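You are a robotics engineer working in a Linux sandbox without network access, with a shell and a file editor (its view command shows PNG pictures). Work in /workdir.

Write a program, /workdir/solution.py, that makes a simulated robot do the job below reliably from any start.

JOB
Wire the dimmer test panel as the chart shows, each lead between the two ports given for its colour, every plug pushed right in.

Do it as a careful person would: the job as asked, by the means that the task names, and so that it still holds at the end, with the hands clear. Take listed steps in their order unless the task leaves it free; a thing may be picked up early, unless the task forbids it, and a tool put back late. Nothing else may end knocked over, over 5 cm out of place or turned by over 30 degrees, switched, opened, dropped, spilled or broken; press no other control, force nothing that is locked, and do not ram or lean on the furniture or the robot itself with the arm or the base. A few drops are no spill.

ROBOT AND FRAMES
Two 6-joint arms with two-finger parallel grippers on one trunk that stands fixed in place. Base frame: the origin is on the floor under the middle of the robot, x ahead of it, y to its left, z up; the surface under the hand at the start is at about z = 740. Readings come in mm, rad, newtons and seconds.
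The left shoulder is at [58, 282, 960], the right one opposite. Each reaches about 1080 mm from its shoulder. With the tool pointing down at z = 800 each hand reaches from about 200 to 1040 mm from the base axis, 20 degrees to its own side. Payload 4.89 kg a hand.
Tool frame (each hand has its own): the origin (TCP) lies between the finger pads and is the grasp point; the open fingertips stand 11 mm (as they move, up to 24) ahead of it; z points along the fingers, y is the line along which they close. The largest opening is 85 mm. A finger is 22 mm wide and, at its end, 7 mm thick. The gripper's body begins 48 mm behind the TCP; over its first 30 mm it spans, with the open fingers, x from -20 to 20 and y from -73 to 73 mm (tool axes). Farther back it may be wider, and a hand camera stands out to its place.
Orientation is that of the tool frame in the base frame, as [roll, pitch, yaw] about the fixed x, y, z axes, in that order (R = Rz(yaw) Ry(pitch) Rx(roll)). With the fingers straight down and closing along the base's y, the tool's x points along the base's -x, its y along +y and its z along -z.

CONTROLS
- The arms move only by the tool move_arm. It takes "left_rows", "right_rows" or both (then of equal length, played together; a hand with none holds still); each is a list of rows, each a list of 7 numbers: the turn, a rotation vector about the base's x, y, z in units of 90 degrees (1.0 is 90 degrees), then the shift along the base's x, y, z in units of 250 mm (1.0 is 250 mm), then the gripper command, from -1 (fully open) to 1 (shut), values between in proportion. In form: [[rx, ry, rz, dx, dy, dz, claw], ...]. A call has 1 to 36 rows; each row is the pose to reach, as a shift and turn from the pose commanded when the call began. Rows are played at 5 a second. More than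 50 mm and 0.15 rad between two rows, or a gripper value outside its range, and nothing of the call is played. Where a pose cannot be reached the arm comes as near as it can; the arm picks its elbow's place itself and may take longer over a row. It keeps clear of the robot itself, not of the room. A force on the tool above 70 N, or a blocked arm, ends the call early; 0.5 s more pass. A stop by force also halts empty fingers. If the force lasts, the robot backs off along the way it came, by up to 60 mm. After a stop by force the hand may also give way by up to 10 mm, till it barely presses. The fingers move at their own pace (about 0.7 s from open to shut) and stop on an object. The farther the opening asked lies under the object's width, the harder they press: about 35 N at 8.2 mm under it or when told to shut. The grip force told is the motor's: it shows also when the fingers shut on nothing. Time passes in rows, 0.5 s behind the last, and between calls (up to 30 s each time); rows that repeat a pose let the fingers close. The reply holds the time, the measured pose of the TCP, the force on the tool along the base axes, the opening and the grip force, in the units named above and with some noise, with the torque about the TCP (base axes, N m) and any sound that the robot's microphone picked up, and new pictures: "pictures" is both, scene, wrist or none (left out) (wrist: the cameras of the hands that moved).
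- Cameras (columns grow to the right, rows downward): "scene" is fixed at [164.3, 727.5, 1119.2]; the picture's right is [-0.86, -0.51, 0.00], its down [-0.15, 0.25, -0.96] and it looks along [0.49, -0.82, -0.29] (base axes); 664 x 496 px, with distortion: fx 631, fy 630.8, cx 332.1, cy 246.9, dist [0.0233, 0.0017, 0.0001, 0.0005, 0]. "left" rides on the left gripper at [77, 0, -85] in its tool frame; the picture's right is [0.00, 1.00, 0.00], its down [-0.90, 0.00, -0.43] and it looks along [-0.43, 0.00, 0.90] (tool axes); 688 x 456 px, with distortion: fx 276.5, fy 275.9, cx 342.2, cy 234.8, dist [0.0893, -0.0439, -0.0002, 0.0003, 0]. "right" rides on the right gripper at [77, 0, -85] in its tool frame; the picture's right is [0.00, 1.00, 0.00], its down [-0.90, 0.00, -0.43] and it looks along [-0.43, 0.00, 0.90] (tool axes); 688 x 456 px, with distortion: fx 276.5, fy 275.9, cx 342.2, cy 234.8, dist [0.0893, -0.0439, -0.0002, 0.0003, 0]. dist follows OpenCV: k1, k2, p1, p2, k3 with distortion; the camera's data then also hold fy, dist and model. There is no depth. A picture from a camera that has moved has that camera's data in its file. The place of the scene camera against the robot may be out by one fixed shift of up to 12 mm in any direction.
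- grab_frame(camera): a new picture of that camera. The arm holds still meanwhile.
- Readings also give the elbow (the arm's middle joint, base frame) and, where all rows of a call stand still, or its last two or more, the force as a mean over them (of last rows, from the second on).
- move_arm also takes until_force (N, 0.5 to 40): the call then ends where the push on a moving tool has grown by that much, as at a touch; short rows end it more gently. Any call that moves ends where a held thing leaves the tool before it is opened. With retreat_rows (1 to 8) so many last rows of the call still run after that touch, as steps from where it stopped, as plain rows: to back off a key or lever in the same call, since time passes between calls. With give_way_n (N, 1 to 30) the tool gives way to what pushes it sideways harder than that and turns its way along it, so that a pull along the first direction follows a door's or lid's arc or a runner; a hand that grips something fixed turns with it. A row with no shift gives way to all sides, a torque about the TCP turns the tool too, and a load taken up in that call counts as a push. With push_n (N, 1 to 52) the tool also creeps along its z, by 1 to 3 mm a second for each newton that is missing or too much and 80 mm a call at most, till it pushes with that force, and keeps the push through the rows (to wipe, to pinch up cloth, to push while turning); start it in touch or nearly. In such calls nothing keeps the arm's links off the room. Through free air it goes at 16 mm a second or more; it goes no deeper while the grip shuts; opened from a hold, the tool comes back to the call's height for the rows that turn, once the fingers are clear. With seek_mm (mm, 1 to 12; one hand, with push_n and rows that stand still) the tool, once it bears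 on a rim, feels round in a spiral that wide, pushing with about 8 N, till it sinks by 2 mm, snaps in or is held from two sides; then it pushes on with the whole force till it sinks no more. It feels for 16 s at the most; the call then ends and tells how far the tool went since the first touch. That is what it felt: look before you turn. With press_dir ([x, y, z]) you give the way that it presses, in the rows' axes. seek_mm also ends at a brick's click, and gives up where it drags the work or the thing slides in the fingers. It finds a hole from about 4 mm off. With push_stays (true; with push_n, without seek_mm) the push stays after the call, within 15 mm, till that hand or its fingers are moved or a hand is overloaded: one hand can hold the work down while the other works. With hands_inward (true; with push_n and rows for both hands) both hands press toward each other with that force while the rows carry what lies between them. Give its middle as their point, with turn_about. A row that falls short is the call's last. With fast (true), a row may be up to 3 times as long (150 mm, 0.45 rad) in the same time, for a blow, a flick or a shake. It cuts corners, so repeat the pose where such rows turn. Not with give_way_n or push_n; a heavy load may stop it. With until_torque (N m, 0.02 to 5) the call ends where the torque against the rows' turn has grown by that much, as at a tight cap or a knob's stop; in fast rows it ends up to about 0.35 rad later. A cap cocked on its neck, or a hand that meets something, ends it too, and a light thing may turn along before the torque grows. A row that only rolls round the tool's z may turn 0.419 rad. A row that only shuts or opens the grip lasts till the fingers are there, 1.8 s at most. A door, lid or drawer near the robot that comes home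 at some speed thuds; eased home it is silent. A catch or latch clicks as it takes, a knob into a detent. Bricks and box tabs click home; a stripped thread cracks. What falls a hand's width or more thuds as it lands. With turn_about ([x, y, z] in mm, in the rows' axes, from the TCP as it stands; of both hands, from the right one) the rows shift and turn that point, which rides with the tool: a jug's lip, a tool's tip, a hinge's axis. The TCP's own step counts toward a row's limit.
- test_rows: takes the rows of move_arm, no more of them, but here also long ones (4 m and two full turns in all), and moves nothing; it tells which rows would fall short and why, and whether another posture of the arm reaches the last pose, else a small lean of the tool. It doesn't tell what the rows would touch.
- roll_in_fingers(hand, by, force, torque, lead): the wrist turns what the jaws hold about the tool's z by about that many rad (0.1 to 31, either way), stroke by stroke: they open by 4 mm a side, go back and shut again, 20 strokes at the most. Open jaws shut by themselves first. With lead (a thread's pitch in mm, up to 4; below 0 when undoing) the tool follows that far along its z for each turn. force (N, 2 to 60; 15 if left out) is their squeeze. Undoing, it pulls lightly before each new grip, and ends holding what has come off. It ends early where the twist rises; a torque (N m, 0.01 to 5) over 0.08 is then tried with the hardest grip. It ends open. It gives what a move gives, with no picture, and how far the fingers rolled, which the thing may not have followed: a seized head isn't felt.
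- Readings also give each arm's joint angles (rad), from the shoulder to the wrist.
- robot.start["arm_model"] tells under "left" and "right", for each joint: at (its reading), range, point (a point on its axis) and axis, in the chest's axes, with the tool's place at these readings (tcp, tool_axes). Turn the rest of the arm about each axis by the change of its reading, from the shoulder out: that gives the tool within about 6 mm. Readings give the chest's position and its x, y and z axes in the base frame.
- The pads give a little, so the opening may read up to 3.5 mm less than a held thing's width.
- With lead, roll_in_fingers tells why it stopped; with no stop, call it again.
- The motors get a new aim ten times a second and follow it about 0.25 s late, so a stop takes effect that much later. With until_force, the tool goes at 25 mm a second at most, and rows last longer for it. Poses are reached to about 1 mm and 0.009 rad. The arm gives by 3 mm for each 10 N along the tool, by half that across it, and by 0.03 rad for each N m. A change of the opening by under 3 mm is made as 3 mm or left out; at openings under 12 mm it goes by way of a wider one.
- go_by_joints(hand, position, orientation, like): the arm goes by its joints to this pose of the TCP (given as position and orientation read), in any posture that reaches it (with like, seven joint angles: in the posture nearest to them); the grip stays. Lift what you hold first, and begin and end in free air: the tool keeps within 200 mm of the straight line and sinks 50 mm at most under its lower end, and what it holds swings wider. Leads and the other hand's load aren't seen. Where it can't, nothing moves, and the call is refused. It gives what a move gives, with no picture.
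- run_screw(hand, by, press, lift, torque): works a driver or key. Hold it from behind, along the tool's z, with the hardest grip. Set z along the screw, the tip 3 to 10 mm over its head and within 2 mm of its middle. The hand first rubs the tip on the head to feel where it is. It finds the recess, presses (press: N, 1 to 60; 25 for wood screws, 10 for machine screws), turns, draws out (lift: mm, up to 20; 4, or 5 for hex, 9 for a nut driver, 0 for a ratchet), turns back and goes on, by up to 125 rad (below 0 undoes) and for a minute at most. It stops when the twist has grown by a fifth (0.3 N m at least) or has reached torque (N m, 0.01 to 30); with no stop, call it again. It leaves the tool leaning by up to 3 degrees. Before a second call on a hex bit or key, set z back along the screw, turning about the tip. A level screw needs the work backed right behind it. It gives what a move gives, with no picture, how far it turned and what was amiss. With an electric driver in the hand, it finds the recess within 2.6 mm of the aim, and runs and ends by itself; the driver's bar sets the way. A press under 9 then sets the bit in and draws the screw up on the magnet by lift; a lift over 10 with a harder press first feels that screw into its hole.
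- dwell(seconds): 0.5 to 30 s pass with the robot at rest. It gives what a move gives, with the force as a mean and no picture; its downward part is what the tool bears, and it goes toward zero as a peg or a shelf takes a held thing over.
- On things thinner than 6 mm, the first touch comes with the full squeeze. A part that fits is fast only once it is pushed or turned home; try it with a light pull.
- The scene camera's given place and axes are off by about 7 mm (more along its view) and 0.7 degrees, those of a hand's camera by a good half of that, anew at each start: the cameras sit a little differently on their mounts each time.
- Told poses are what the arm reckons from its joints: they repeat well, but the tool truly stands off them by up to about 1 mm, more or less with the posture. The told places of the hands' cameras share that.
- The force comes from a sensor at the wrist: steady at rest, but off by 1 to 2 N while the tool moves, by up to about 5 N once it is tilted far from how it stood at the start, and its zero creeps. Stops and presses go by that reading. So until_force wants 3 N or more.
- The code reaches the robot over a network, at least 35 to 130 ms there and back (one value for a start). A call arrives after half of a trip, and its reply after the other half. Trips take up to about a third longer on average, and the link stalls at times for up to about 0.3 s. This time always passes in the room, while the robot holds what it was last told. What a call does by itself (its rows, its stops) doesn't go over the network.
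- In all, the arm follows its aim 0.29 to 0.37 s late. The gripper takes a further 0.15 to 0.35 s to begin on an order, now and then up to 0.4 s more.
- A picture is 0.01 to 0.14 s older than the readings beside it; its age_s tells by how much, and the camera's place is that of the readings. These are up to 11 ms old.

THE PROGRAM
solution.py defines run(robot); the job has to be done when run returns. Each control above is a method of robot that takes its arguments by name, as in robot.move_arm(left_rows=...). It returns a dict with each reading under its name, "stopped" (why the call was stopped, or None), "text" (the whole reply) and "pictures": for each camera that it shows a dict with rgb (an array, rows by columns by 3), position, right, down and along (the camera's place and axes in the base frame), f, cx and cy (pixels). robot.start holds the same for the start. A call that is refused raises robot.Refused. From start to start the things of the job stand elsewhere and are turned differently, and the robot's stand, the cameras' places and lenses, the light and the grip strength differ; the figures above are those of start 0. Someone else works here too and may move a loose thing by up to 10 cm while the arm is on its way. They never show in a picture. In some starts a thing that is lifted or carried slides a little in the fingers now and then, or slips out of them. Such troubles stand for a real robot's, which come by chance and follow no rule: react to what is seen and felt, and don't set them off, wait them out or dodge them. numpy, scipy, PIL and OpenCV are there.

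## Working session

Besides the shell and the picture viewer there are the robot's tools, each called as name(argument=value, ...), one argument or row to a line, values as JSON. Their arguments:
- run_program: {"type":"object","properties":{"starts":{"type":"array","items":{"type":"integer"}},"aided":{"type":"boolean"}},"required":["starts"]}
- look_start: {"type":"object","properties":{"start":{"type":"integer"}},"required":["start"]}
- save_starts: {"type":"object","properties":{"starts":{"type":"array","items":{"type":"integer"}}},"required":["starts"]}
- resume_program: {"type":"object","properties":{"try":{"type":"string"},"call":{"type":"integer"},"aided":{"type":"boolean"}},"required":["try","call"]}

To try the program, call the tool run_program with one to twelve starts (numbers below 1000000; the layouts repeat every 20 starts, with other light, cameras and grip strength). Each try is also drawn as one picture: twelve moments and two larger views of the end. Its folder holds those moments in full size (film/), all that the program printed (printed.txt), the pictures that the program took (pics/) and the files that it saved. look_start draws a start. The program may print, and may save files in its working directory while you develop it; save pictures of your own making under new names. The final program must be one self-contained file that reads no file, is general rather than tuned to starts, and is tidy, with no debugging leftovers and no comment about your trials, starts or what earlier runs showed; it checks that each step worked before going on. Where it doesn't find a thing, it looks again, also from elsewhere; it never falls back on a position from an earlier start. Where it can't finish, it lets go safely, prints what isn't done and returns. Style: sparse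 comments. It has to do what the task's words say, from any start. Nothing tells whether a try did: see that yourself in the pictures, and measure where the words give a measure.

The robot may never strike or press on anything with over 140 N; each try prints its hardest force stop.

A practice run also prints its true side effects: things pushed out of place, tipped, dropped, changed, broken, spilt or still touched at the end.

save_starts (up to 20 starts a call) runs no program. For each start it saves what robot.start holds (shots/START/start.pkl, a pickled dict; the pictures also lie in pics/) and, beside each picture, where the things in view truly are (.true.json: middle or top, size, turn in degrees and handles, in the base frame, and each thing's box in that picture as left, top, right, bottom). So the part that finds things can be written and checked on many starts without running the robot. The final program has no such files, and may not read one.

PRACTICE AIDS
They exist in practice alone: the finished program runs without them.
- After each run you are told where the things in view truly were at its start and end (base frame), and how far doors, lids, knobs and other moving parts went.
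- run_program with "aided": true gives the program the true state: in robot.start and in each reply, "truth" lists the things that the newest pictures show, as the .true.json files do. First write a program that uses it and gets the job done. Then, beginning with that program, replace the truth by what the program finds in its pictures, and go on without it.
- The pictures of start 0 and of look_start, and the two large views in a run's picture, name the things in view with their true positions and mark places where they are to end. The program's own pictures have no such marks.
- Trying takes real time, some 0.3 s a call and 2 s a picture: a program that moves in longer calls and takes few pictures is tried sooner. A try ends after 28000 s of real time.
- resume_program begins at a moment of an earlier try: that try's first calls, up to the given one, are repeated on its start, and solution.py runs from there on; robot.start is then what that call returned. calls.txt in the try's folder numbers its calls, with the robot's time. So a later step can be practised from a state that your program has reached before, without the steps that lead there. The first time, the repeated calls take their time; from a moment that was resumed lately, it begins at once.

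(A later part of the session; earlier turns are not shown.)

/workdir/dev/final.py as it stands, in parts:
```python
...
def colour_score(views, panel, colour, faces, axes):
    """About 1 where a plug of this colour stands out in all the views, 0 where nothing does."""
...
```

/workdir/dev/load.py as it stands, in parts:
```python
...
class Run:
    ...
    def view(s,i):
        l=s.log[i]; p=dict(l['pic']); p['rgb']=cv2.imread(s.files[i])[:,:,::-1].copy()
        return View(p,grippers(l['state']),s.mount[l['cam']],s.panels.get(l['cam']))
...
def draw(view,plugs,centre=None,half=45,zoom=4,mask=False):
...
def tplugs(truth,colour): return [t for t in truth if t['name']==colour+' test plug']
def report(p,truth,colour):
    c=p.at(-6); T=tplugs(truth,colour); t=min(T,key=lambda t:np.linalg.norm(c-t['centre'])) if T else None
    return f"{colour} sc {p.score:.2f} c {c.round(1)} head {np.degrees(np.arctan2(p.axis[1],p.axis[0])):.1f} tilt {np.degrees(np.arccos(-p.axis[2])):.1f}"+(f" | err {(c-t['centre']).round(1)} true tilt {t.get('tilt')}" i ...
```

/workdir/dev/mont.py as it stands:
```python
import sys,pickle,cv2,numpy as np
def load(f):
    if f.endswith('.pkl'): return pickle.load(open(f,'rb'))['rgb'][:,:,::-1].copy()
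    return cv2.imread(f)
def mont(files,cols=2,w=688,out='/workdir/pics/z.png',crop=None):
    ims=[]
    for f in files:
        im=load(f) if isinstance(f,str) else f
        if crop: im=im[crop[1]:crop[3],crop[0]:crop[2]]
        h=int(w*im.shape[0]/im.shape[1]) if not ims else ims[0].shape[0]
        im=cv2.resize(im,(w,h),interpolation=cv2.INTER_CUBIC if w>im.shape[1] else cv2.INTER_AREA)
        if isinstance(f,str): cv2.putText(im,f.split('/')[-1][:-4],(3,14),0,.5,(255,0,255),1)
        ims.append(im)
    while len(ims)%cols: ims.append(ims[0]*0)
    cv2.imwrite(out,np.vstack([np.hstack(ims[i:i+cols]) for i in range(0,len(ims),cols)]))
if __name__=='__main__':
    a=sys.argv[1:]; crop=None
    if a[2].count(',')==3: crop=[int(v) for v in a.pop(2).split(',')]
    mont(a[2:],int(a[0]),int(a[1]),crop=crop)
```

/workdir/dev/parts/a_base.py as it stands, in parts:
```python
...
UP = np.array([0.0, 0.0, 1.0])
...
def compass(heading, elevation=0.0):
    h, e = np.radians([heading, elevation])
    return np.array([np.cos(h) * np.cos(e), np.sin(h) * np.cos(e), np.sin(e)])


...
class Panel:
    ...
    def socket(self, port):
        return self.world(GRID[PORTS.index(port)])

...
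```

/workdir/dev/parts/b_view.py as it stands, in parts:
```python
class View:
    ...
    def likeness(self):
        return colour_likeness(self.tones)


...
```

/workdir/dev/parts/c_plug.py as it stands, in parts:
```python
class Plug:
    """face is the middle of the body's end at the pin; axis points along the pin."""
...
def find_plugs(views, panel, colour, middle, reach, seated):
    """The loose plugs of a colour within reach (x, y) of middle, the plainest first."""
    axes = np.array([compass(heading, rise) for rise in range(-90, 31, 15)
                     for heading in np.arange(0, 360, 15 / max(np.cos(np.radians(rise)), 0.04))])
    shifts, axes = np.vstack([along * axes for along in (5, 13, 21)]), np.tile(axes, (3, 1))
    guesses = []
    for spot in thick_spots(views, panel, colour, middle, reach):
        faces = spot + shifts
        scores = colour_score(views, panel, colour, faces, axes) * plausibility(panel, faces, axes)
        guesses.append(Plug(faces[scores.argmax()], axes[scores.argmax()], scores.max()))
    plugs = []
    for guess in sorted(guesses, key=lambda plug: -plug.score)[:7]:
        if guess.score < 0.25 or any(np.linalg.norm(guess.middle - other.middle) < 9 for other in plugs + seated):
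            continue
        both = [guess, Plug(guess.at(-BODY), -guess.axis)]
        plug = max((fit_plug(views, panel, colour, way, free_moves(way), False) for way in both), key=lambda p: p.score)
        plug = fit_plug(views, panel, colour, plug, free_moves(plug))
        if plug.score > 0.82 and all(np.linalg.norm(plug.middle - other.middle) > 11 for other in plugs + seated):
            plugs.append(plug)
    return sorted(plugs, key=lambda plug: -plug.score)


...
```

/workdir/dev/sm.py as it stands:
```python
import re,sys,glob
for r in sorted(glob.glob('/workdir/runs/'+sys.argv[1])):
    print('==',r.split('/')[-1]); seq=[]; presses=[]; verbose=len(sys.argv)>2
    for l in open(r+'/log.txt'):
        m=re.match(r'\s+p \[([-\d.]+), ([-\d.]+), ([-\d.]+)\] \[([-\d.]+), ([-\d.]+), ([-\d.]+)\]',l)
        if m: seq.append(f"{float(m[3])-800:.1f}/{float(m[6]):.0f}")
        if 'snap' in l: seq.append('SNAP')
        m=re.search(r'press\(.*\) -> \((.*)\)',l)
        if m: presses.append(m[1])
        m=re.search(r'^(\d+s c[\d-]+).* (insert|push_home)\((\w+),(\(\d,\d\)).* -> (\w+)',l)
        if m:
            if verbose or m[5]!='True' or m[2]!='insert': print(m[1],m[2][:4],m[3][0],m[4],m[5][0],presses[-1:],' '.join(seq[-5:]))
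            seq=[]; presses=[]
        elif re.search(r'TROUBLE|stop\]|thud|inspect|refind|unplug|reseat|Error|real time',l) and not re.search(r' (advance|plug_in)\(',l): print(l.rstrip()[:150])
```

run_program(
  starts=[2,4,5,6,7,8,9,11,12,23],
  aided=true,
)

```text
start 2: the program ran to its end; ended at 944 s after 437 calls; force stops 0; side effects: none; picture: runs/013_start2/film.png
truly, at the start (base frame, mm): black test lead middle [524.0, 307.0, 754.0]; black test plug middle [502.0, 214.0, 757.0], turned 171.0 degrees; black test plug middle [546.0, 214.0, 757.0], turned 4.0 degrees; red test lead middle [564.0, -301.0, 754.0]; red test plug middle [542.0, -208.0, 757.0], turned 15.0 degrees; red test plug middle [586.0, -208.0, 757.0], turned 168.0 degrees; yellow test lead middle [724.0, 307.0, 754.0]; yellow test plug middle [702.0, 214.0, 757.0], turned 173.0 degrees; yellow test plug middle [746.0, 214.0, 757.0], turned 6.0 degrees; blue test lead middle [684.0, -301.0, 754.0]; blue test plug middle [662.0, -208.0, 757.0], turned 14.0 degrees; blue test plug middle [706.0, -208.0, 757.0], turned 16.0 degrees; white test lead middle [624.0, 307.0, 754.0]; white test plug middle [602.0, 214.0, 757.0], turned 171.0 degrees; white test plug middle [646.0, 214.0, 757.0], turned 4.0 degrees; blue t-shirt middle [603.0, 534.0, 786.0], its own corners (two of the hem, then the upper outer ends) [[561.0, 436.0, 742.0], [579.0, 468.0, 741.0], [642.0, 437.0, 770.0], [629.0, 438.0, 744.0]], the middle of its top edge [624.0, 593.0, 819.0], 12% lying open
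truly, at the end (base frame, mm): black test lead middle [615.0, 88.0, 878.0]; black test plug middle [621.0, 131.0, 791.0], turned -103.0 degrees; black test plug middle [575.0, 67.0, 791.0], turned -9.0 degrees; red test lead middle [621.0, 71.0, 871.0]; red test plug middle [621.0, 3.0, 791.0], turned -157.0 degrees; red test plug middle [575.0, 131.0, 791.0], turned 179.0 degrees; yellow test lead middle [629.0, -52.0, 863.0]; yellow test plug middle [575.0, 3.0, 791.0], turned -18.0 degrees; yellow test plug middle [621.0, -125.0, 791.0], turned 6.0 degrees; blue test lead middle [631.0, -107.0, 866.0]; blue test plug middle [575.0, -125.0, 791.0], turned -156.0 degrees; blue test plug middle [621.0, -61.0, 791.0], turned -151.0 degrees; white test lead middle [618.0, -1.0, 872.0]; white test plug middle [621.0, 67.0, 791.0], turned -24.0 degrees; white test plug middle [575.0, -61.0, 791.0], turned 21.0 degrees; blue t-shirt middle [603.0, 534.0, 786.0], its own corners (two of the hem, then the upper outer ends) [[561.0, 436.0, 742.0], [579.0, 468.0, 741.0], [642.0, 437.0, 770.0], [629.0, 438.0, 744.0]], the middle of its top edge [624.0, 593.0, 819.0], 12% lying open
All leads are wired as the chart shows.

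start 4: the program ran to its end; ended at 884 s after 417 calls; force stops 0; side effects: none; picture: runs/013_start4/film.png
truly, at the start (base frame, mm): black test lead middle [524.0, 307.0, 754.0]; black test plug middle [502.0, 214.0, 757.0], turned 171.0 degrees; black test plug middle [546.0, 214.0, 757.0], turned 4.0 degrees; red test lead middle [564.0, -301.0, 754.0]; red test plug middle [542.0, -208.0, 757.0], turned 15.0 degrees; red test plug middle [586.0, -208.0, 757.0], turned 168.0 degrees; yellow test lead middle [724.0, 307.0, 754.0]; yellow test plug middle [702.0, 214.0, 757.0], turned 173.0 degrees; yellow test plug middle [746.0, 214.0, 757.0], turned 6.0 degrees; blue test lead middle [684.0, -301.0, 754.0]; blue test plug middle [662.0, -208.0, 757.0], turned 14.0 degrees; blue test plug middle [706.0, -208.0, 757.0], turned 16.0 degrees; white test lead middle [624.0, 307.0, 754.0]; white test plug middle [602.0, 214.0, 757.0], turned 171.0 degrees; white test plug middle [646.0, 214.0, 757.0], turned 4.0 degrees; blue t-shirt middle [603.0, 534.0, 786.0], its own corners (two of the hem, then the upper outer ends) [[561.0, 436.0, 742.0], [579.0, 468.0, 741.0], [642.0, 437.0, 770.0], [629.0, 438.0, 744.0]], the middle of its top edge [624.0, 593.0, 819.0], 12% lying open
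truly, at the end (base frame, mm): black test lead middle [613.0, 91.0, 879.0]; black test plug middle [621.0, 131.0, 791.0], turned -102.0 degrees; black test plug middle [575.0, 67.0, 791.0], turned 2.0 degrees; red test lead middle [621.0, 72.0, 870.0]; red test plug middle [621.0, 3.0, 791.0], turned -159.0 degrees; red test plug middle [575.0, 131.0, 791.0], turned -179.0 degrees; yellow test lead middle [627.0, -52.0, 866.0]; yellow test plug middle [575.0, 3.0, 791.0], turned -26.0 degrees; yellow test plug middle [621.0, -125.0, 791.0], turned 1.0 degrees; blue test lead middle [627.0, -108.0, 870.0]; blue test plug middle [575.0, -125.0, 791.0], turned -155.0 degrees; blue test plug middle [621.0, -61.0, 791.0], turned -171.0 degrees; white test lead middle [619.0, -2.0, 872.0]; white test plug middle [621.0, 67.0, 791.0], turned -24.0 degrees; white test plug middle [575.0, -61.0, 791.0], turned 0.0 degrees; blue t-shirt middle [603.0, 534.0, 786.0], its own corners (two of the hem, then the upper outer ends) [[561.0, 436.0, 742.0], [579.0, 468.0, 741.0], [642.0, 437.0, 770.0], [629.0, 438.0, 744.0]], the middle of its top edge [624.0, 593.0, 819.0], 12% lying open
All leads are wired as the chart shows.

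start 5: the program ran to its end; ended at 891 s after 414 calls; force stops 0; side effects: none; picture: runs/013_start5/film.png
truly, at the start (base frame, mm): black test lead middle [524.0, 307.0, 754.0]; black test plug middle [502.0, 214.0, 757.0], turned 171.0 degrees; black test plug middle [546.0, 214.0, 757.0], turned 4.0 degrees; red test lead middle [564.0, -301.0, 754.0]; red test plug middle [542.0, -208.0, 757.0], turned 15.0 degrees; red test plug middle [586.0, -208.0, 757.0], turned 168.0 degrees; yellow test lead middle [724.0, 307.0, 754.0]; yellow test plug middle [702.0, 214.0, 757.0], turned 173.0 degrees; yellow test plug middle [746.0, 214.0, 757.0], turned 6.0 degrees; blue test lead middle [684.0, -301.0, 754.0]; blue test plug middle [662.0, -208.0, 757.0], turned 14.0 degrees; blue test plug middle [706.0, -208.0, 757.0], turned 16.0 degrees; white test lead middle [624.0, 307.0, 754.0]; white test plug middle [602.0, 214.0, 757.0], turned 171.0 degrees; white test plug middle [646.0, 214.0, 757.0], turned 4.0 degrees; blue t-shirt middle [603.0, 534.0, 786.0], its own corners (two of the hem, then the upper outer ends) [[561.0, 436.0, 742.0], [579.0, 468.0, 741.0], [642.0, 437.0, 770.0], [629.0, 438.0, 744.0]], the middle of its top edge [624.0, 593.0, 819.0], 12% lying open
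truly, at the end (base frame, mm): black test lead middle [614.0, 90.0, 879.0]; black test plug middle [621.0, 131.0, 791.0], turned -103.0 degrees; black test plug middle [575.0, 67.0, 791.0], turned -2.0 degrees; red test lead middle [621.0, 72.0, 871.0]; red test plug middle [621.0, 3.0, 791.0], turned -158.0 degrees; red test plug middle [575.0, 131.0, 791.0], turned 179.0 degrees; yellow test lead middle [628.0, -52.0, 865.0]; yellow test plug middle [575.0, 3.0, 791.0], turned -19.0 degrees; yellow test plug middle [621.0, -125.0, 791.0], turned 1.0 degrees; blue test lead middle [628.0, -108.0, 869.0]; blue test plug middle [575.0, -125.0, 791.0], turned -157.0 degrees; blue test plug middle [621.0, -61.0, 791.0], turned -172.0 degrees; white test lead middle [618.0, -2.0, 872.0]; white test plug middle [621.0, 67.0, 791.0], turned -24.0 degrees; white test plug middle [575.0, -61.0, 791.0], turned -5.0 degrees; blue t-shirt middle [603.0, 534.0, 786.0], its own corners (two of the hem, then the upper outer ends) [[561.0, 436.0, 742.0], [579.0, 468.0, 741.0], [642.0, 437.0, 770.0], [629.0, 438.0, 744.0]], the middle of its top edge [624.0, 593.0, 819.0], 12% lying open
All leads are wired as the chart shows.

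start 6: the program ran to its end; ended at 860 s after 400 calls; force stops 0; side effects: none; picture: runs/013_start6/film.png
truly, at the start (base frame, mm): black test lead middle [524.0, 307.0, 754.0]; black test plug middle [502.0, 214.0, 757.0], turned 171.0 degrees; black test plug middle [546.0, 214.0, 757.0], turned 4.0 degrees; red test lead middle [564.0, -301.0, 754.0]; red test plug middle [542.0, -208.0, 757.0], turned 15.0 degrees; red test plug middle [586.0, -208.0, 757.0], turned 168.0 degrees; yellow test lead middle [724.0, 307.0, 754.0]; yellow test plug middle [702.0, 214.0, 757.0], turned 173.0 degrees; yellow test plug middle [746.0, 214.0, 757.0], turned 6.0 degrees; blue test lead middle [684.0, -301.0, 754.0]; blue test plug middle [662.0, -208.0, 757.0], turned 14.0 degrees; blue test plug middle [706.0, -208.0, 757.0], turned 16.0 degrees; white test lead middle [624.0, 307.0, 754.0]; white test plug middle [602.0, 214.0, 757.0], turned 171.0 degrees; white test plug middle [646.0, 214.0, 757.0], turned 4.0 degrees; blue t-shirt middle [603.0, 534.0, 786.0], its own corners (two of the hem, then the upper outer ends) [[561.0, 436.0, 742.0], [579.0, 468.0, 741.0], [642.0, 437.0, 770.0], [629.0, 438.0, 744.0]], the middle of its top edge [624.0, 593.0, 819.0], 12% lying open
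truly, at the end (base frame, mm): black test lead middle [614.0, 90.0, 879.0]; black test plug middle [621.0, 131.0, 791.0], turned -102.0 degrees; black test plug middle [575.0, 67.0, 791.0], turned 2.0 degrees; red test lead middle [621.0, 72.0, 871.0]; red test plug middle [621.0, 3.0, 791.0], turned -158.0 degrees; red test plug middle [575.0, 131.0, 791.0], turned -177.0 degrees; yellow test lead middle [626.0, -52.0, 866.0]; yellow test plug middle [575.0, 3.0, 791.0], turned -21.0 degrees; yellow test plug middle [621.0, -125.0, 791.0], turned 5.0 degrees; blue test lead middle [627.0, -107.0, 869.0]; blue test plug middle [575.0, -125.0, 791.0], turned -158.0 degrees; blue test plug middle [621.0, -61.0, 791.0], turned -163.0 degrees; white test lead middle [618.0, -2.0, 872.0]; white test plug middle [621.0, 67.0, 791.0], turned -24.0 degrees; white test plug middle [575.0, -61.0, 791.0], turned -8.0 degrees; blue t-shirt middle [603.0, 534.0, 786.0], its own corners (two of the hem, then the upper outer ends) [[561.0, 436.0, 742.0], [579.0, 468.0, 741.0], [642.0, 437.0, 770.0], [629.0, 438.0, 744.0]], the middle of its top edge [624.0, 593.0, 819.0], 12% lying open
All leads are wired as the chart shows.

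start 7: the program ran to its end; ended at 1873 s after 857 calls; force stops 0; side effects: none; picture: runs/013_start7/film.png
truly, at the start (base frame, mm): black test lead middle [524.0, 307.0, 754.0]; black test plug middle [502.0, 214.0, 757.0], turned 171.0 degrees; black test plug middle [546.0, 214.0, 757.0], turned 4.0 degrees; red test lead middle [564.0, -301.0, 754.0]; red test plug middle [542.0, -208.0, 757.0], turned 15.0 degrees; red test plug middle [586.0, -208.0, 757.0], turned 168.0 degrees; yellow test lead middle [724.0, 307.0, 754.0]; yellow test plug middle [702.0, 214.0, 757.0], turned 173.0 degrees; yellow test plug middle [746.0, 214.0, 757.0], turned 6.0 degrees; blue test lead middle [684.0, -301.0, 754.0]; blue test plug middle [662.0, -208.0, 757.0], turned 14.0 degrees; blue test plug middle [706.0, -208.0, 757.0], turned 16.0 degrees; white test lead middle [624.0, 307.0, 754.0]; white test plug middle [602.0, 214.0, 757.0], turned 171.0 degrees; white test plug middle [646.0, 214.0, 757.0], turned 4.0 degrees; blue t-shirt middle [603.0, 534.0, 786.0], its own corners (two of the hem, then the upper outer ends) [[561.0, 436.0, 742.0], [579.0, 468.0, 741.0], [642.0, 437.0, 770.0], [629.0, 438.0, 744.0]], the middle of its top edge [624.0, 593.0, 819.0], 12% lying open
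truly, at the end (base frame, mm): black test lead middle [552.0, 143.0, 816.0]; black test plug middle [443.0, 183.0, 748.0], turned -58.0 degrees; black test plug middle [575.0, 67.0, 791.0], turned 22.0 degrees; red test lead middle [622.0, 72.0, 870.0]; red test plug middle [621.0, 3.0, 791.0], turned -158.0 degrees; red test plug middle [575.0, 131.0, 791.0], turned 180.0 degrees; yellow test lead middle [627.0, -53.0, 865.0]; yellow test plug middle [575.0, 3.0, 791.0], turned -23.0 degrees; yellow test plug middle [621.0, -125.0, 791.0], turned 3.0 degrees; blue test lead middle [628.0, -108.0, 869.0]; blue test plug middle [575.0, -125.0, 791.0], turned -157.0 degrees; blue test plug middle [621.0, -61.0, 791.0], turned -172.0 degrees; white test lead middle [619.0, -2.0, 872.0]; white test plug middle [621.0, 67.0, 791.0], turned -24.0 degrees; white test plug middle [575.0, -61.0, 791.0], turned 3.0 degrees; blue t-shirt middle [603.0, 534.0, 786.0], its own corners (two of the hem, then the upper outer ends) [[561.0, 436.0, 742.0], [579.0, 468.0, 741.0], [642.0, 437.0, 770.0], [629.0, 438.0, 744.0]], the middle of its top edge [624.0, 593.0, 819.0], 12% lying open
Not wired: black.

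start 8: the program ran to its end; ended at 1960 s after 891 calls; force stops 0; side effects: test panel was pushed out of place; picture: runs/013_start8/film.png
truly, at the start (base frame, mm): black test lead middle [524.0, 307.0, 754.0]; black test plug middle [502.0, 214.0, 757.0], turned 171.0 degrees; black test plug middle [546.0, 214.0, 757.0], turned 4.0 degrees; red test lead middle [564.0, -301.0, 754.0]; red test plug middle [542.0, -208.0, 757.0], turned 15.0 degrees; red test plug middle [586.0, -208.0, 757.0], turned 168.0 degrees; yellow test lead middle [724.0, 307.0, 754.0]; yellow test plug middle [702.0, 214.0, 757.0], turned 173.0 degrees; yellow test plug middle [746.0, 214.0, 757.0], turned 6.0 degrees; blue test lead middle [684.0, -301.0, 754.0]; blue test plug middle [662.0, -208.0, 757.0], turned 14.0 degrees; blue test plug middle [706.0, -208.0, 757.0], turned 16.0 degrees; white test lead middle [624.0, 307.0, 754.0]; white test plug middle [602.0, 214.0, 757.0], turned 171.0 degrees; white test plug middle [646.0, 214.0, 757.0], turned 4.0 degrees; blue t-shirt middle [603.0, 534.0, 786.0], its own corners (two of the hem, then the upper outer ends) [[561.0, 436.0, 742.0], [579.0, 468.0, 741.0], [642.0, 437.0, 770.0], [629.0, 438.0, 744.0]], the middle of its top edge [624.0, 593.0, 819.0], 12% lying open
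truly, at the end (base frame, mm): red test lead middle [274.0, 99.0, 844.0]; yellow test lead middle [339.0, 35.0, 838.0]; yellow test plug middle [353.0, -33.0, 782.0], turned 22.0 degrees; blue test lead middle [353.0, -18.0, 860.0]; blue test plug middle [312.0, -53.0, 781.0], turned -140.0 degrees; blue test plug middle [326.0, 25.0, 784.0], turned -149.0 degrees; white test lead middle [301.0, 53.0, 852.0]; blue t-shirt middle [603.0, 534.0, 786.0], its own corners (two of the hem, then the upper outer ends) [[561.0, 436.0, 742.0], [579.0, 468.0, 741.0], [642.0, 437.0, 770.0], [629.0, 438.0, 744.0]], the middle of its top edge [624.0, 593.0, 819.0], 12% lying open; dimmer test panel middle [316.0, 91.0, 783.0], turned -65.0 degrees
Trying again: the plug has slipped out of the left hand.
Trying again: the panel seems to have moved.
Trying again: the black plug isn't to be found.
Trying again: the black plug isn't to be found.
Trying again: the black plug isn't to be found.
Trying again: the black plug isn't to be found.
Trying again: the black plug isn't to be found.
Not wired: black, red, blue, yellow, white.

start 9: the program ran to its end; ended at 1286 s after 571 calls; force stops 0; side effects: none; picture: runs/013_start9/film.png
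truly, at the start (base frame, mm): black test lead middle [524.0, 307.0, 754.0]; black test plug middle [502.0, 214.0, 757.0], turned 171.0 degrees; black test plug middle [546.0, 214.0, 757.0], turned 4.0 degrees; red test lead middle [564.0, -301.0, 754.0]; red test plug middle [542.0, -208.0, 757.0], turned 15.0 degrees; red test plug middle [586.0, -208.0, 757.0], turned 168.0 degrees; yellow test lead middle [724.0, 307.0, 754.0]; yellow test plug middle [702.0, 214.0, 757.0], turned 173.0 degrees; yellow test plug middle [746.0, 214.0, 757.0], turned 6.0 degrees; blue test lead middle [684.0, -301.0, 754.0]; blue test plug middle [662.0, -208.0, 757.0], turned 14.0 degrees; blue test plug middle [706.0, -208.0, 757.0], turned 16.0 degrees; white test lead middle [624.0, 307.0, 754.0]; white test plug middle [602.0, 214.0, 757.0], turned 171.0 degrees; white test plug middle [646.0, 214.0, 757.0], turned 4.0 degrees; blue t-shirt middle [603.0, 534.0, 786.0], its own corners (two of the hem, then the upper outer ends) [[561.0, 436.0, 742.0], [579.0, 468.0, 741.0], [642.0, 437.0, 770.0], [629.0, 438.0, 744.0]], the middle of its top edge [624.0, 593.0, 819.0], 12% lying open
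truly, at the end (base frame, mm): black test lead middle [610.0, 98.0, 880.0]; black test plug middle [621.0, 131.0, 791.0], turned -84.0 degrees; black test plug middle [575.0, 67.0, 791.0], turned 22.0 degrees; red test lead middle [620.0, 71.0, 872.0]; red test plug middle [621.0, 3.0, 791.0], turned -159.0 degrees; red test plug middle [575.0, 131.0, 791.0], turned 178.0 degrees; yellow test lead middle [626.0, -51.0, 866.0]; yellow test plug middle [575.0, 3.0, 791.0], turned -12.0 degrees; yellow test plug middle [621.0, -125.0, 791.0], turned 7.0 degrees; blue test lead middle [628.0, -108.0, 869.0]; blue test plug middle [575.0, -125.0, 791.0], turned -156.0 degrees; blue test plug middle [621.0, -61.0, 791.0], turned -171.0 degrees; white test lead middle [618.0, -1.0, 873.0]; white test plug middle [621.0, 67.0, 791.0], turned -29.0 degrees; white test plug middle [575.0, -61.0, 791.0], turned 2.0 degrees; blue t-shirt middle [603.0, 534.0, 786.0], its own corners (two of the hem, then the upper outer ends) [[561.0, 436.0, 742.0], [579.0, 468.0, 741.0], [642.0, 437.0, 770.0], [629.0, 438.0, 744.0]], the middle of its top edge [624.0, 593.0, 819.0], 12% lying open
All leads are wired as the chart shows.

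start 11: the program ran to its end; ended at 1388 s after 624 calls; force stops 0; side effects: none; picture: runs/013_start11/film.png
truly, at the start (base frame, mm): black test lead middle [524.0, 307.0, 754.0]; black test plug middle [502.0, 214.0, 757.0], turned 171.0 degrees; black test plug middle [546.0, 214.0, 757.0], turned 4.0 degrees; red test lead middle [564.0, -300.0, 754.0]; red test plug middle [542.0, -208.0, 757.0], turned 15.0 degrees; red test plug middle [586.0, -208.0, 757.0], turned 168.0 degrees; yellow test lead middle [724.0, 307.0, 754.0]; yellow test plug middle [702.0, 214.0, 757.0], turned 173.0 degrees; yellow test plug middle [746.0, 214.0, 757.0], turned 6.0 degrees; blue test lead middle [684.0, -300.0, 754.0]; blue test plug middle [662.0, -208.0, 757.0], turned 14.0 degrees; blue test plug middle [706.0, -208.0, 757.0], turned 16.0 degrees; white test lead middle [624.0, 307.0, 754.0]; white test plug middle [602.0, 214.0, 757.0], turned 171.0 degrees; white test plug middle [646.0, 214.0, 757.0], turned 4.0 degrees; blue t-shirt middle [602.0, 535.0, 786.0], its own corners (two of the hem, then the upper outer ends) [[560.0, 437.0, 742.0], [578.0, 468.0, 741.0], [642.0, 438.0, 770.0], [628.0, 439.0, 744.0]], the middle of its top edge [624.0, 593.0, 819.0], 12% lying open
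truly, at the end (base frame, mm): black test lead middle [625.0, 83.0, 870.0]; black test plug middle [621.0, 131.0, 791.0], turned -106.0 degrees; black test plug middle [575.0, 67.0, 791.0], turned -7.0 degrees; red test lead middle [618.0, 70.0, 873.0]; red test plug middle [621.0, 3.0, 791.0], turned -158.0 degrees; red test plug middle [575.0, 131.0, 791.0], turned 179.0 degrees; yellow test lead middle [626.0, -52.0, 866.0]; yellow test plug middle [575.0, 3.0, 791.0], turned -13.0 degrees; yellow test plug middle [621.0, -125.0, 791.0], turned 1.0 degrees; blue test lead middle [628.0, -107.0, 869.0]; blue test plug middle [575.0, -125.0, 791.0], turned -157.0 degrees; blue test plug middle [621.0, -61.0, 791.0], turned -168.0 degrees; white test lead middle [615.0, -1.0, 874.0]; white test plug middle [621.0, 67.0, 791.0], turned -25.0 degrees; white test plug middle [575.0, -61.0, 791.0], turned -17.0 degrees; blue t-shirt middle [602.0, 535.0, 786.0], its own corners (two of the hem, then the upper outer ends) [[560.0, 437.0, 742.0], [578.0, 468.0, 741.0], [642.0, 438.0, 770.0], [628.0, 439.0, 744.0]], the middle of its top edge [624.0, 593.0, 819.0], 12% lying open
Trying again: the panel seems to have moved.
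All leads are wired as the chart shows.

start 12: the program ran to its end; ended at 1228 s after 567 calls; force stops 0; side effects: none; picture: runs/013_start12/film.png
truly, at the start (base frame, mm): black test lead middle [524.0, 307.0, 754.0]; black test plug middle [502.0, 214.0, 757.0], turned 171.0 degrees; black test plug middle [546.0, 214.0, 757.0], turned 4.0 degrees; red test lead middle [564.0, -301.0, 754.0]; red test plug middle [542.0, -208.0, 757.0], turned 15.0 degrees; red test plug middle [586.0, -208.0, 757.0], turned 168.0 degrees; yellow test lead middle [724.0, 307.0, 754.0]; yellow test plug middle [702.0, 214.0, 757.0], turned 173.0 degrees; yellow test plug middle [746.0, 214.0, 757.0], turned 6.0 degrees; blue test lead middle [684.0, -301.0, 754.0]; blue test plug middle [662.0, -208.0, 757.0], turned 14.0 degrees; blue test plug middle [706.0, -208.0, 757.0], turned 16.0 degrees; white test lead middle [624.0, 307.0, 754.0]; white test plug middle [602.0, 214.0, 757.0], turned 171.0 degrees; white test plug middle [646.0, 214.0, 757.0], turned 4.0 degrees; blue t-shirt middle [603.0, 534.0, 786.0], its own corners (two of the hem, then the upper outer ends) [[561.0, 436.0, 742.0], [579.0, 468.0, 741.0], [642.0, 437.0, 770.0], [629.0, 438.0, 744.0]], the middle of its top edge [624.0, 593.0, 819.0], 12% lying open
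truly, at the end (base frame, mm): black test lead middle [624.0, 84.0, 871.0]; black test plug middle [621.0, 131.0, 791.0], turned -107.0 degrees; black test plug middle [575.0, 67.0, 791.0], turned -1.0 degrees; red test lead middle [617.0, 69.0, 873.0]; red test plug middle [621.0, 3.0, 791.0], turned -159.0 degrees; red test plug middle [575.0, 131.0, 791.0], turned 160.0 degrees; yellow test lead middle [627.0, -52.0, 865.0]; yellow test plug middle [575.0, 3.0, 791.0], turned -17.0 degrees; yellow test plug middle [621.0, -125.0, 791.0], turned -1.0 degrees; blue test lead middle [629.0, -108.0, 868.0]; blue test plug middle [575.0, -125.0, 791.0], turned -155.0 degrees; blue test plug middle [621.0, -61.0, 791.0], turned -159.0 degrees; white test lead middle [615.0, -1.0, 874.0]; white test plug middle [621.0, 67.0, 791.0], turned -25.0 degrees; white test plug middle [575.0, -61.0, 791.0], turned -5.0 degrees; blue t-shirt middle [603.0, 534.0, 786.0], its own corners (two of the hem, then the upper outer ends) [[561.0, 436.0, 742.0], [579.0, 468.0, 741.0], [642.0, 437.0, 770.0], [629.0, 438.0, 744.0]], the middle of its top edge [624.0, 593.0, 819.0], 12% lying open
Trying again: the panel seems to have moved.
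All leads are wired as the chart shows.

start 23: the program ran to its end; ended at 1854 s after 827 calls; force stops 0; side effects: test panel was pushed out of place; picture: runs/013_start23/film.png
truly, at the start (base frame, mm): black test lead middle [574.0, 257.0, 754.0]; black test plug middle [552.0, 164.0, 757.0], turned 171.0 degrees; black test plug middle [596.0, 164.0, 757.0], turned 4.0 degrees; red test lead middle [614.0, -351.0, 754.0]; red test plug middle [592.0, -258.0, 757.0], turned 15.0 degrees; red test plug middle [636.0, -258.0, 757.0], turned 168.0 degrees; yellow test lead middle [774.0, 257.0, 754.0]; yellow test plug middle [752.0, 164.0, 757.0], turned 173.0 degrees; yellow test plug middle [796.0, 164.0, 757.0], turned 6.0 degrees; blue test lead middle [734.0, -351.0, 754.0]; blue test plug middle [712.0, -258.0, 757.0], turned 14.0 degrees; blue test plug middle [756.0, -258.0, 757.0], turned 16.0 degrees; white test lead middle [674.0, 257.0, 754.0]; white test plug middle [652.0, 164.0, 757.0], turned 171.0 degrees; white test plug middle [696.0, 164.0, 757.0], turned 4.0 degrees; dimmer test panel middle [689.0, -47.0, 788.0], turned -90.0 degrees
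truly, at the end (base frame, mm): black test lead middle [320.0, 93.0, 794.0]; black test plug middle [334.0, 142.0, 787.0], turned 51.0 degrees; red test lead middle [364.0, 202.0, 808.0]; red test plug middle [414.0, 159.0, 787.0], turned 34.0 degrees; red test plug middle [293.0, 191.0, 782.0], turned -133.0 degrees; yellow test lead middle [463.0, 92.0, 850.0]; yellow test plug middle [375.0, 93.0, 794.0], turned 30.0 degrees; yellow test plug middle [492.0, 24.0, 792.0], turned 40.0 degrees; blue test lead middle [477.0, 53.0, 858.0]; blue test plug middle [457.0, -5.0, 792.0], turned -117.0 degrees; blue test plug middle [451.0, 73.0, 789.0], turned -134.0 degrees; white test lead middle [354.0, 85.0, 843.0]; white test plug middle [369.0, 171.0, 785.0], turned 24.0 degrees; white test plug middle [416.0, 44.0, 790.0], turned 42.0 degrees; dimmer test panel middle [424.0, 134.0, 784.0], turned -50.0 degrees
Trying again: the plug has slipped out of the left hand.
Trying again: the panel seems to have moved.
Trying again: the black plug isn't to be found.
Trying again: the black plug isn't to be found.
Trying again: the left arm fell short.
Trying again: the left arm fell short.
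Trying again: the black plug isn't to be found.
Trying again: the black plug isn't to be found.
Not wired: black, red, blue, yellow, white.
```

```bash
cd /workdir/dev; python3 sm.py '013_start[2456]' | grep -v ' inse\| push . (.,.) T'; python3 sm.py '013_start7' | cut -c1-150 | tail -n 42
```

```text
== 013_start2
936s c412-434 p78-88 inspect() -> ()
real time 2186 cpu 68
== 013_start4
877s c392-414 p78-88 inspect() -> ()
real time 1925 cpu 65
== 013_start5
884s c389-411 p78-88 inspect() -> ()
real time 1925 cpu 64
== 013_start6
854s c375-397 p75-85 inspect() -> ()
real time 1888 cpu 64
== 013_start7
887s c330-405 p67-103 pick(black) TROUBLE the black plug isn't to be found
918s c405-427 p103-113 inspect() -> ()
938s c427-435 p113-113 unplug((0,1)) -> left
1179s c454-535 p114-153 pick(black) TROUBLE the black plug isn't to be found
1211s c535-557 p153-163 inspect() -> ()
1231s c557-565 p163-163 unplug((0,1)) -> left
1476s c584-665 p164-203 pick(black) TROUBLE the black plug isn't to be found
1508s c665-687 p203-213 inspect() -> ()
1528s c687-695 p213-213 unplug((0,1)) -> left
1742s c714-783 p214-247 pick(black) TROUBLE the black plug isn't to be found
1774s c783-805 p247-257 inspect() -> ()
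1794s c805-813 p257-257 unplug((0,1)) -> left
1866s c832-854 p258-268 inspect() -> ()
real time 3749 cpu 212
```

```bash
cd /workdir/dev; for s in 8 23; do python3 sm.py "013_start$s" | cut -c1-150 | awk '$1+0>700 || $1=="[stop]" || $1=="=="' | head -n 22; done
```

```text
== 013_start8
   [stop] 329.3 stopped in row 4 (left hand): the held thing left the tool; the commanded pose is now the measured one
   [stop] 492.5 stopped in row 2 (right hand): the held thing left the tool; the commanded pose is now the measured one
779s c358-368 inse l (0,1) F ['-9.6,21.6'] 23.0/2 21.5/5 17.6/11 16.2/17 15.1/22
798s c369-380 push l (0,1) T ['25.6,26.6'] 40.0/6 39.7/18 SNAP 35.6/19 35.4/27
996s c381-462 p67-106 pick(black) TROUBLE the black plug isn't to be found
1028s c462-484 p106-116 inspect() -> ()
1049s c484-492 p116-116 unplug((0,1)) -> left
   [stop] 1051.7 stopped in row 12 (left hand): the held thing left the tool; the commanded pose is now the measured one
1052s c492-493 p116-116 carry(left,black,[489.4  67.3 785.2]) TROUBLE the plug has slipped out of the left hand
1072s c499-505 p116-119 pick(black) TROUBLE the panel seems to have moved
1103s c511-523 p119-125 refind_panel(left) TROUBLE the panel isn't to be seen
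1125s c523-536 p125-131 refind_panel(right) TROUBLE the panel isn't to be seen
1276s c536-600 p131-161 pick(black) TROUBLE the black plug isn't to be found
1436s c603-666 p161-191 pick(black) TROUBLE the black plug isn't to be found
1598s c669-732 p191-221 pick(black) TROUBLE the black plug isn't to be found
1757s c735-798 p221-251 pick(black) TROUBLE the black plug isn't to be found
1918s c801-864 p251-281 pick(black) TROUBLE the black plug isn't to be found
1953s c867-888 p281-291 inspect() -> ((0,0),(1,2),(1,4),(0,2),(1,3),(0,4),(0,3),(1,1))
== 013_start23
941s c359-427 p70-103 pick(black) TROUBLE the black plug isn't to be found
974s c427-449 p103-113 inspect() -> ()
995s c449-457 p113-113 unplug((0,1)) -> left
   [stop] 997.6 stopped in row 10 (left hand): the held thing left the tool; the commanded pose is now the measured one
998s c457-458 p113-113 carry(left,black,[540.1  16.4 784.9]) TROUBLE the plug has slipped out of the left hand
1014s c461-467 p113-116 pick(black) TROUBLE the panel seems to have moved
1028s c470-476 p116-119 refind_panel(left) TROUBLE the panel isn't to be seen
1044s c476-483 p119-122 refind_panel(right) TROUBLE the panel isn't to be seen
1206s c483-549 p122-152 pick(black) TROUBLE the black plug isn't to be found
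1368s c552-617 p152-182 pick(black) TROUBLE the black plug isn't to be found
1387s c620-625 p182-184 pick(black) TROUBLE the left arm fell short
1389s c625-626 p184-184 let_go(left,black) TROUBLE the left arm fell short
1493s c627-668 p184-203 pick(black) TROUBLE the left arm fell short
1650s c671-734 p203-233 pick(black) TROUBLE the black plug isn't to be found
1810s c737-800 p233-263 pick(black) TROUBLE the black plug isn't to be found
1847s c803-824 p263-273 inspect() -> ((0,0),(1,2),(1,4),(0,2),(1,3),(0,4),(0,3),(1,1))
```

```bash
cd /workdir/dev; for s in 7 8 23 9 11 12; do echo == $s; grep -v '^      p' ../runs/013_start$s/log.txt | awk '/plug_in\(left,black,\(0,1\)/{f=1} f' | cut -c1-170 | head -n 6; done; grep -h '^     black' ../runs/01[23]*/log.txt | sed 's/.* s\([0-9.]*\) err\(.*\)/\1 \2/' | sort | awk '{print $1}' | uniq -c | tr '\n' ' '
```

```text
== 7
705s c311-330 p66-67 plug_in(left,black,(0,1)) -> None
718s c337-337 p70-70 spot(views,black,[501.5 206.7 766.7],(140,140)) -> 0
     truth [([455.0, 149.0, 752.0], 56), ([575.0, 67.0, 791.0], 0)]
732s c343-343 p73-73 spot(views,black,[478.9 222.9 750.9],(140,140)) -> 0
     truth [([455.0, 149.0, 752.0], 56), ([575.0, 67.0, 791.0], 0)]
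748s c349-349 p76-76 spot(views,black,[608.5  82.6 750.9],(140,140)) -> 0
== 8
801s c352-381 p66-67 plug_in(left,black,(0,1)) -> None
813s c388-388 p70-70 spot(views,black,[499.7 207.1 767. ],(140,140)) -> 0
     truth [([456.0, 146.0, 753.0], 58), ([575.0, 67.0, 791.0], 0)]
827s c394-394 p73-73 spot(views,black,[477.  223.2 751.2],(140,140)) -> 1
     black [588.   40.2 792.5] h-62 t91 s0.82 err[ 13.  -26.8   1.5] T0
844s c401-401 p76-76 spot(views,black,[584.8  46.4 792.4],(140,140)) -> 0
== 23
773s c338-359 p69-70 plug_in(left,black,(0,1)) -> None
786s c366-366 p73-73 spot(views,black,[550.4 156.2 766.7],(140,140)) -> 0
     truth [([506.0, 98.0, 752.0], 57), ([625.0, 17.0, 791.0], 1)]
800s c372-372 p76-76 spot(views,black,[527.8 172.4 750.9],(140,140)) -> 0
     truth [([506.0, 98.0, 752.0], 57), ([625.0, 17.0, 791.0], 1)]
818s c378-378 p79-79 spot(views,black,[658.   32.6 750.9],(140,140)) -> 0
== 9
767s c326-345 p69-70 plug_in(left,black,(0,1)) -> None
780s c352-352 p73-73 spot(views,black,[500.5 206.8 766.3],(140,140)) -> 0
     truth [([456.0, 148.0, 752.0], 57), ([575.0, 67.0, 791.0], 1)]
794s c358-358 p76-76 spot(views,black,[477.8 223.  750.5],(140,140)) -> 1
     black [580.7  54.3 801.7] h116 t148 s0.86 err[  5.7 -12.7  10.7] T1
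811s c364-364 p79-79 spot(views,black,[582.3  51.  795.8],(140,140)) -> 0
== 11
774s c329-349 p69-70 plug_in(left,black,(0,1)) -> None
787s c356-356 p73-73 spot(views,black,[500.  207.1 766.7],(140,140)) -> 0
     truth [([456.0, 146.0, 753.0], 57), ([575.0, 67.0, 791.0], 0)]
801s c362-362 p76-76 spot(views,black,[477.3 223.3 750.9],(140,140)) -> 0
     truth [([456.0, 146.0, 753.0], 57), ([575.0, 67.0, 791.0], 0)]
819s c368-368 p79-79 spot(views,black,[607.5  83.4 750.9],(140,140)) -> 0
== 12
730s c313-333 p69-70 plug_in(left,black,(0,1)) -> None
743s c340-340 p73-73 spot(views,black,[500.1 206.5 766.5],(140,140)) -> 0
     truth [([455.0, 147.0, 752.0], 56), ([575.0, 67.0, 791.0], 0)]
756s c346-346 p76-76 spot(views,black,[477.4 222.7 750.7],(140,140)) -> 0
     truth [([455.0, 147.0, 752.0], 56), ([575.0, 67.0, 791.0], 0)]
774s c352-352 p79-79 spot(views,black,[607.6  82.9 750.7],(140,140)) -> 0
      1 0.73       1 0.75       1 0.77       1 0.78       1 0.80       2 0.82       6 0.83       5 0.84       1 0.85       8 0.86       2 0.88       2 0.89       4 0.90       5 0.91       7 0.92       3 0.93       5 0.94       3 0.95       4 0.96       7 0.97       8 0.98      11 0.99       7 1.00 
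```

```bash
cd /workdir/dev; cat > f1.py <<'EOF'
exec(open('load.py').read())
# rerun black searches with low threshold
src=open('parts/c_plug.py').read().replace('plug.score > 0.82','plug.score > 0.3'); exec(src)
for name in sys.argv[1:]:
    R=Run(name); k=0
    for n in R.notes:
        if n['kind']=='spot' and n['colour']=='black' and n['reach'][0]<150 and 'black' in n['seated'].values():
            k+=1
            if k>4: break
            views=[R.view(i) for i in range(n['n']-n['count'],n['n'])]; panel=views[0].panel
            found=find_plugs(views,panel,'black',n['middle'],n['reach'],[Plug(panel.socket(p),-UP) for p in n['seated']])
            truth=sum((R.log[i]['truth'] or [] for i in range(n['n']-n['count'],n['n'])),[])
            print(name,n['n'],n['middle'].round(),{tuple(t['centre']) for t in tplugs(truth,'black')})
            for p in found[:3]: print('   ',report(p,truth,'black'))
EOF
python3 f1.py 013_start7 013_start8 013_start23
```

```text
013_start7 70 [501. 207. 767.] {(455.0, 149.0, 752.0), (575.0, 67.0, 791.0)}
    black sc 0.73 c [455.9 149.5 752.2] head -177.0 tilt 55.3 | err [0.9 0.5 0.2] true tilt 56
    black sc 0.71 c [652.8 140.8 809. ] head -11.3 tilt 55.8 | err [77.8 73.8 18. ] true tilt 0
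    black sc 0.63 c [655.2  77.4 823.6] head 3.7 tilt 66.5 | err [80.2 10.4 32.6] true tilt 0
013_start7 73 [479. 223. 751.] {(455.0, 149.0, 752.0), (575.0, 67.0, 791.0)}
    black sc 0.82 c [571.4  74.6 798.6] head -69.1 tilt 34.0 | err [-3.6  7.6  7.6] true tilt 0
    black sc 0.77 c [455.5 149.7 752.2] head -177.0 tilt 55.1 | err [0.5 0.7 0.2] true tilt 56
    black sc 0.63 c [531.6 143.3 790.5] head 126.4 tilt 121.6 | err [76.6 -5.7 38.5] true tilt 56
013_start7 76 [608.  83. 751.] {(455.0, 149.0, 752.0), (575.0, 67.0, 791.0)}
    black sc 0.72 c [741.8  82.9 786.5] head 41.5 tilt 67.1 | err [166.8  15.9  -4.5] true tilt 0
    black sc 0.64 c [553.6 170.  774.2] head -179.9 tilt 87.3 | err [98.6 21.  22.2] true tilt 56
    black sc 0.63 c [643.7 170.7 775. ] head 2.0 tilt 90.4 | err [ 68.7 103.7 -16. ] true tilt 0
013_start7 79 [659. 262. 751.] {(455.0, 149.0, 752.0), (575.0, 67.0, 791.0)}
    black sc 0.84 c [673.4 136.6 846.8] head 4.3 tilt 19.6 | err [98.4 69.6 55.8] true tilt 0
    black sc 0.55 c [800.3 185.9 803.8] head -171.1 tilt 145.0 | err [225.3 118.9  12.8] true tilt 0
    black sc 0.51 c [661.1 152.6 819.2] head 137.4 tilt 113.4 | err [86.1 85.6 28.2] true tilt 0
013_start8 70 [500. 207. 767.] {(456.0, 146.0, 753.0), (575.0, 67.0, 791.0)}
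    black sc 0.72 c [456.1 145.8 752.7] head -177.6 tilt 56.8 | err [ 0.1 -0.2 -0.3] true tilt 58
    black sc 0.63 c [650.9 140.8 807.9] head -5.2 tilt 52.7 | err [75.9 73.8 16.9] true tilt 0
    black sc 0.61 c [650.2  74.1 827.6] head -3.2 tilt 72.1 | err [75.2  7.1 36.6] true tilt 0
013_start8 73 [477. 223. 751.] {(456.0, 146.0, 753.0), (575.0, 67.0, 791.0)}
    black sc 0.80 c [456.2 145.6 752.9] head -177.9 tilt 57.4 | err [ 0.2 -0.4 -0.1] true tilt 58
    black sc 0.63 c [532.  146.  790.5] head 114.8 tilt 119.1 | err [76.  -0.  37.5] true tilt 58
    black sc 0.53 c [587.2 365.  834.3] head 57.0 tilt 81.0 | err [131.2 219.   81.3] true tilt 58
013_start8 76 [585.  46. 792.] {(456.0, 146.0, 753.0), (575.0, 67.0, 791.0)}
    black sc 0.79 c [456.6 145.8 753.7] head -178.2 tilt 57.2 | err [ 0.6 -0.2  0.7] true tilt 58
    black sc 0.73 c [ 665.6 -118.5  801. ] head 110.3 tilt 115.1 | err [  90.6 -185.5   10. ] true tilt 0
    black sc 0.73 c [610.5 123.3 799. ] head -144.6 tilt 137.8 | err [35.5 56.3  8. ] true tilt 0
013_start8 79 [607.  84. 751.] {(456.0, 146.0, 753.0), (575.0, 67.0, 791.0)}
    black sc 0.80 c [752.7  83.6 775.6] head 36.6 tilt 59.2 | err [177.7  16.6 -15.4] true tilt 0
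    black sc 0.66 c [456.5 145.9 752.7] head -178.4 tilt 56.3 | err [ 0.5 -0.1 -0.3] true tilt 58
    black sc 0.61 c [562.6 169.9 775. ] head 179.9 tilt 88.7 | err [-12.4 102.9 -16. ] true tilt 0
013_start23 73 [550. 156. 767.] {(506.0, 98.0, 752.0), (625.0, 17.0, 791.0)}
    black sc 0.77 c [506.1  96.5 752.1] head -177.5 tilt 56.1 | err [ 0.1 -1.5  0.1] true tilt 57
    black sc 0.68 c [703.4  88.9 808.9] head -11.9 tilt 56.4 | err [78.4 71.9 17.9] true tilt 1
    black sc 0.65 c [704.2  25.1 825.3] head 4.3 tilt 68.4 | err [79.2  8.1 34.3] true tilt 1
013_start23 76 [528. 172. 751.] {(506.0, 98.0, 752.0), (625.0, 17.0, 791.0)}
    black sc 0.90 c [629.3   7.9 794.1] head 114.4 tilt 70.2 | err [ 4.3 -9.1  3.1] true tilt 1
    black sc 0.80 c [505.8  96.8 752.2] head -177.9 tilt 56.5 | err [-0.2 -1.2  0.2] true tilt 57
    black sc 0.66 c [581.6  97.2 790.9] head 115.5 tilt 118.7 | err [75.6 -0.8 38.9] true tilt 57
013_start23 79 [658.  33. 751.] {(506.0, 98.0, 752.0), (625.0, 17.0, 791.0)}
    black sc 0.80 c [797.7  32.4 782.9] head 29.4 tilt 63.1 | err [172.7  15.4  -8.1] true tilt 1
    black sc 0.66 c [505.6  96.8 751.6] head -178.6 tilt 56.2 | err [-0.4 -1.2 -0.4] true tilt 57
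    black sc 0.55 c [623.1 122.2 785.3] head 17.8 tilt 140.0 | err [ -1.9 105.2  -5.7] true tilt 1
013_start23 82 [708. 213. 751.] {(506.0, 98.0, 752.0), (625.0, 17.0, 791.0)}
    black sc 0.80 c [724.3  83.8 846.4] head -8.4 tilt 15.5 | err [99.3 66.8 55.4] true tilt 0
    black sc 0.64 c [786.9  97.5 766.2] head 99.9 tilt 114.9 | err [161.9  80.5 -24.8] true tilt 0
    black sc 0.54 c [795.5 350.9 834.4] head 17.7 tilt 79.4 | err [170.5 333.9  43.4] true tilt 0
```

```bash
cd /workdir/dev; cat > f2.py <<'EOF'
exec(open('load.py').read())
R=Run('013_start7'); p=Plug(np.array([455.9,149.5,752.2])+6*compass(-177,-34.7),compass(-177,-34.7))
rows=[]
for idx in ((67,68,69),(70,71,72)):
    a=[];b=[]
    for i in idx:
        v=R.view(i); a.append(draw(v,[p],half=40,zoom=3))
        print(i,colour_score([v],v.panel,'black',p.face[None],p.axis[None]))
        v.rgb=np.dstack([v.likeness['black']*255]*3); b.append(draw(v,[p],half=40,zoom=3))
    rows.append(np.hstack(a+b))
full=np.hstack([cv2.imread(R.files[i]) for i in (68,69)])
im=np.vstack(rows); full=cv2.resize(full,(im.shape[1],int(full.shape[0]*im.shape[1]/full.shape[1])))
cv2.imwrite('/tmp/a.png',np.vstack([im,full]))
EOF
python3 f2.py
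```

```text
67 [0.53]
68 [0.87]
69 [0.59]
70 [0.53]
71 [0.87]
72 [0.67]
```

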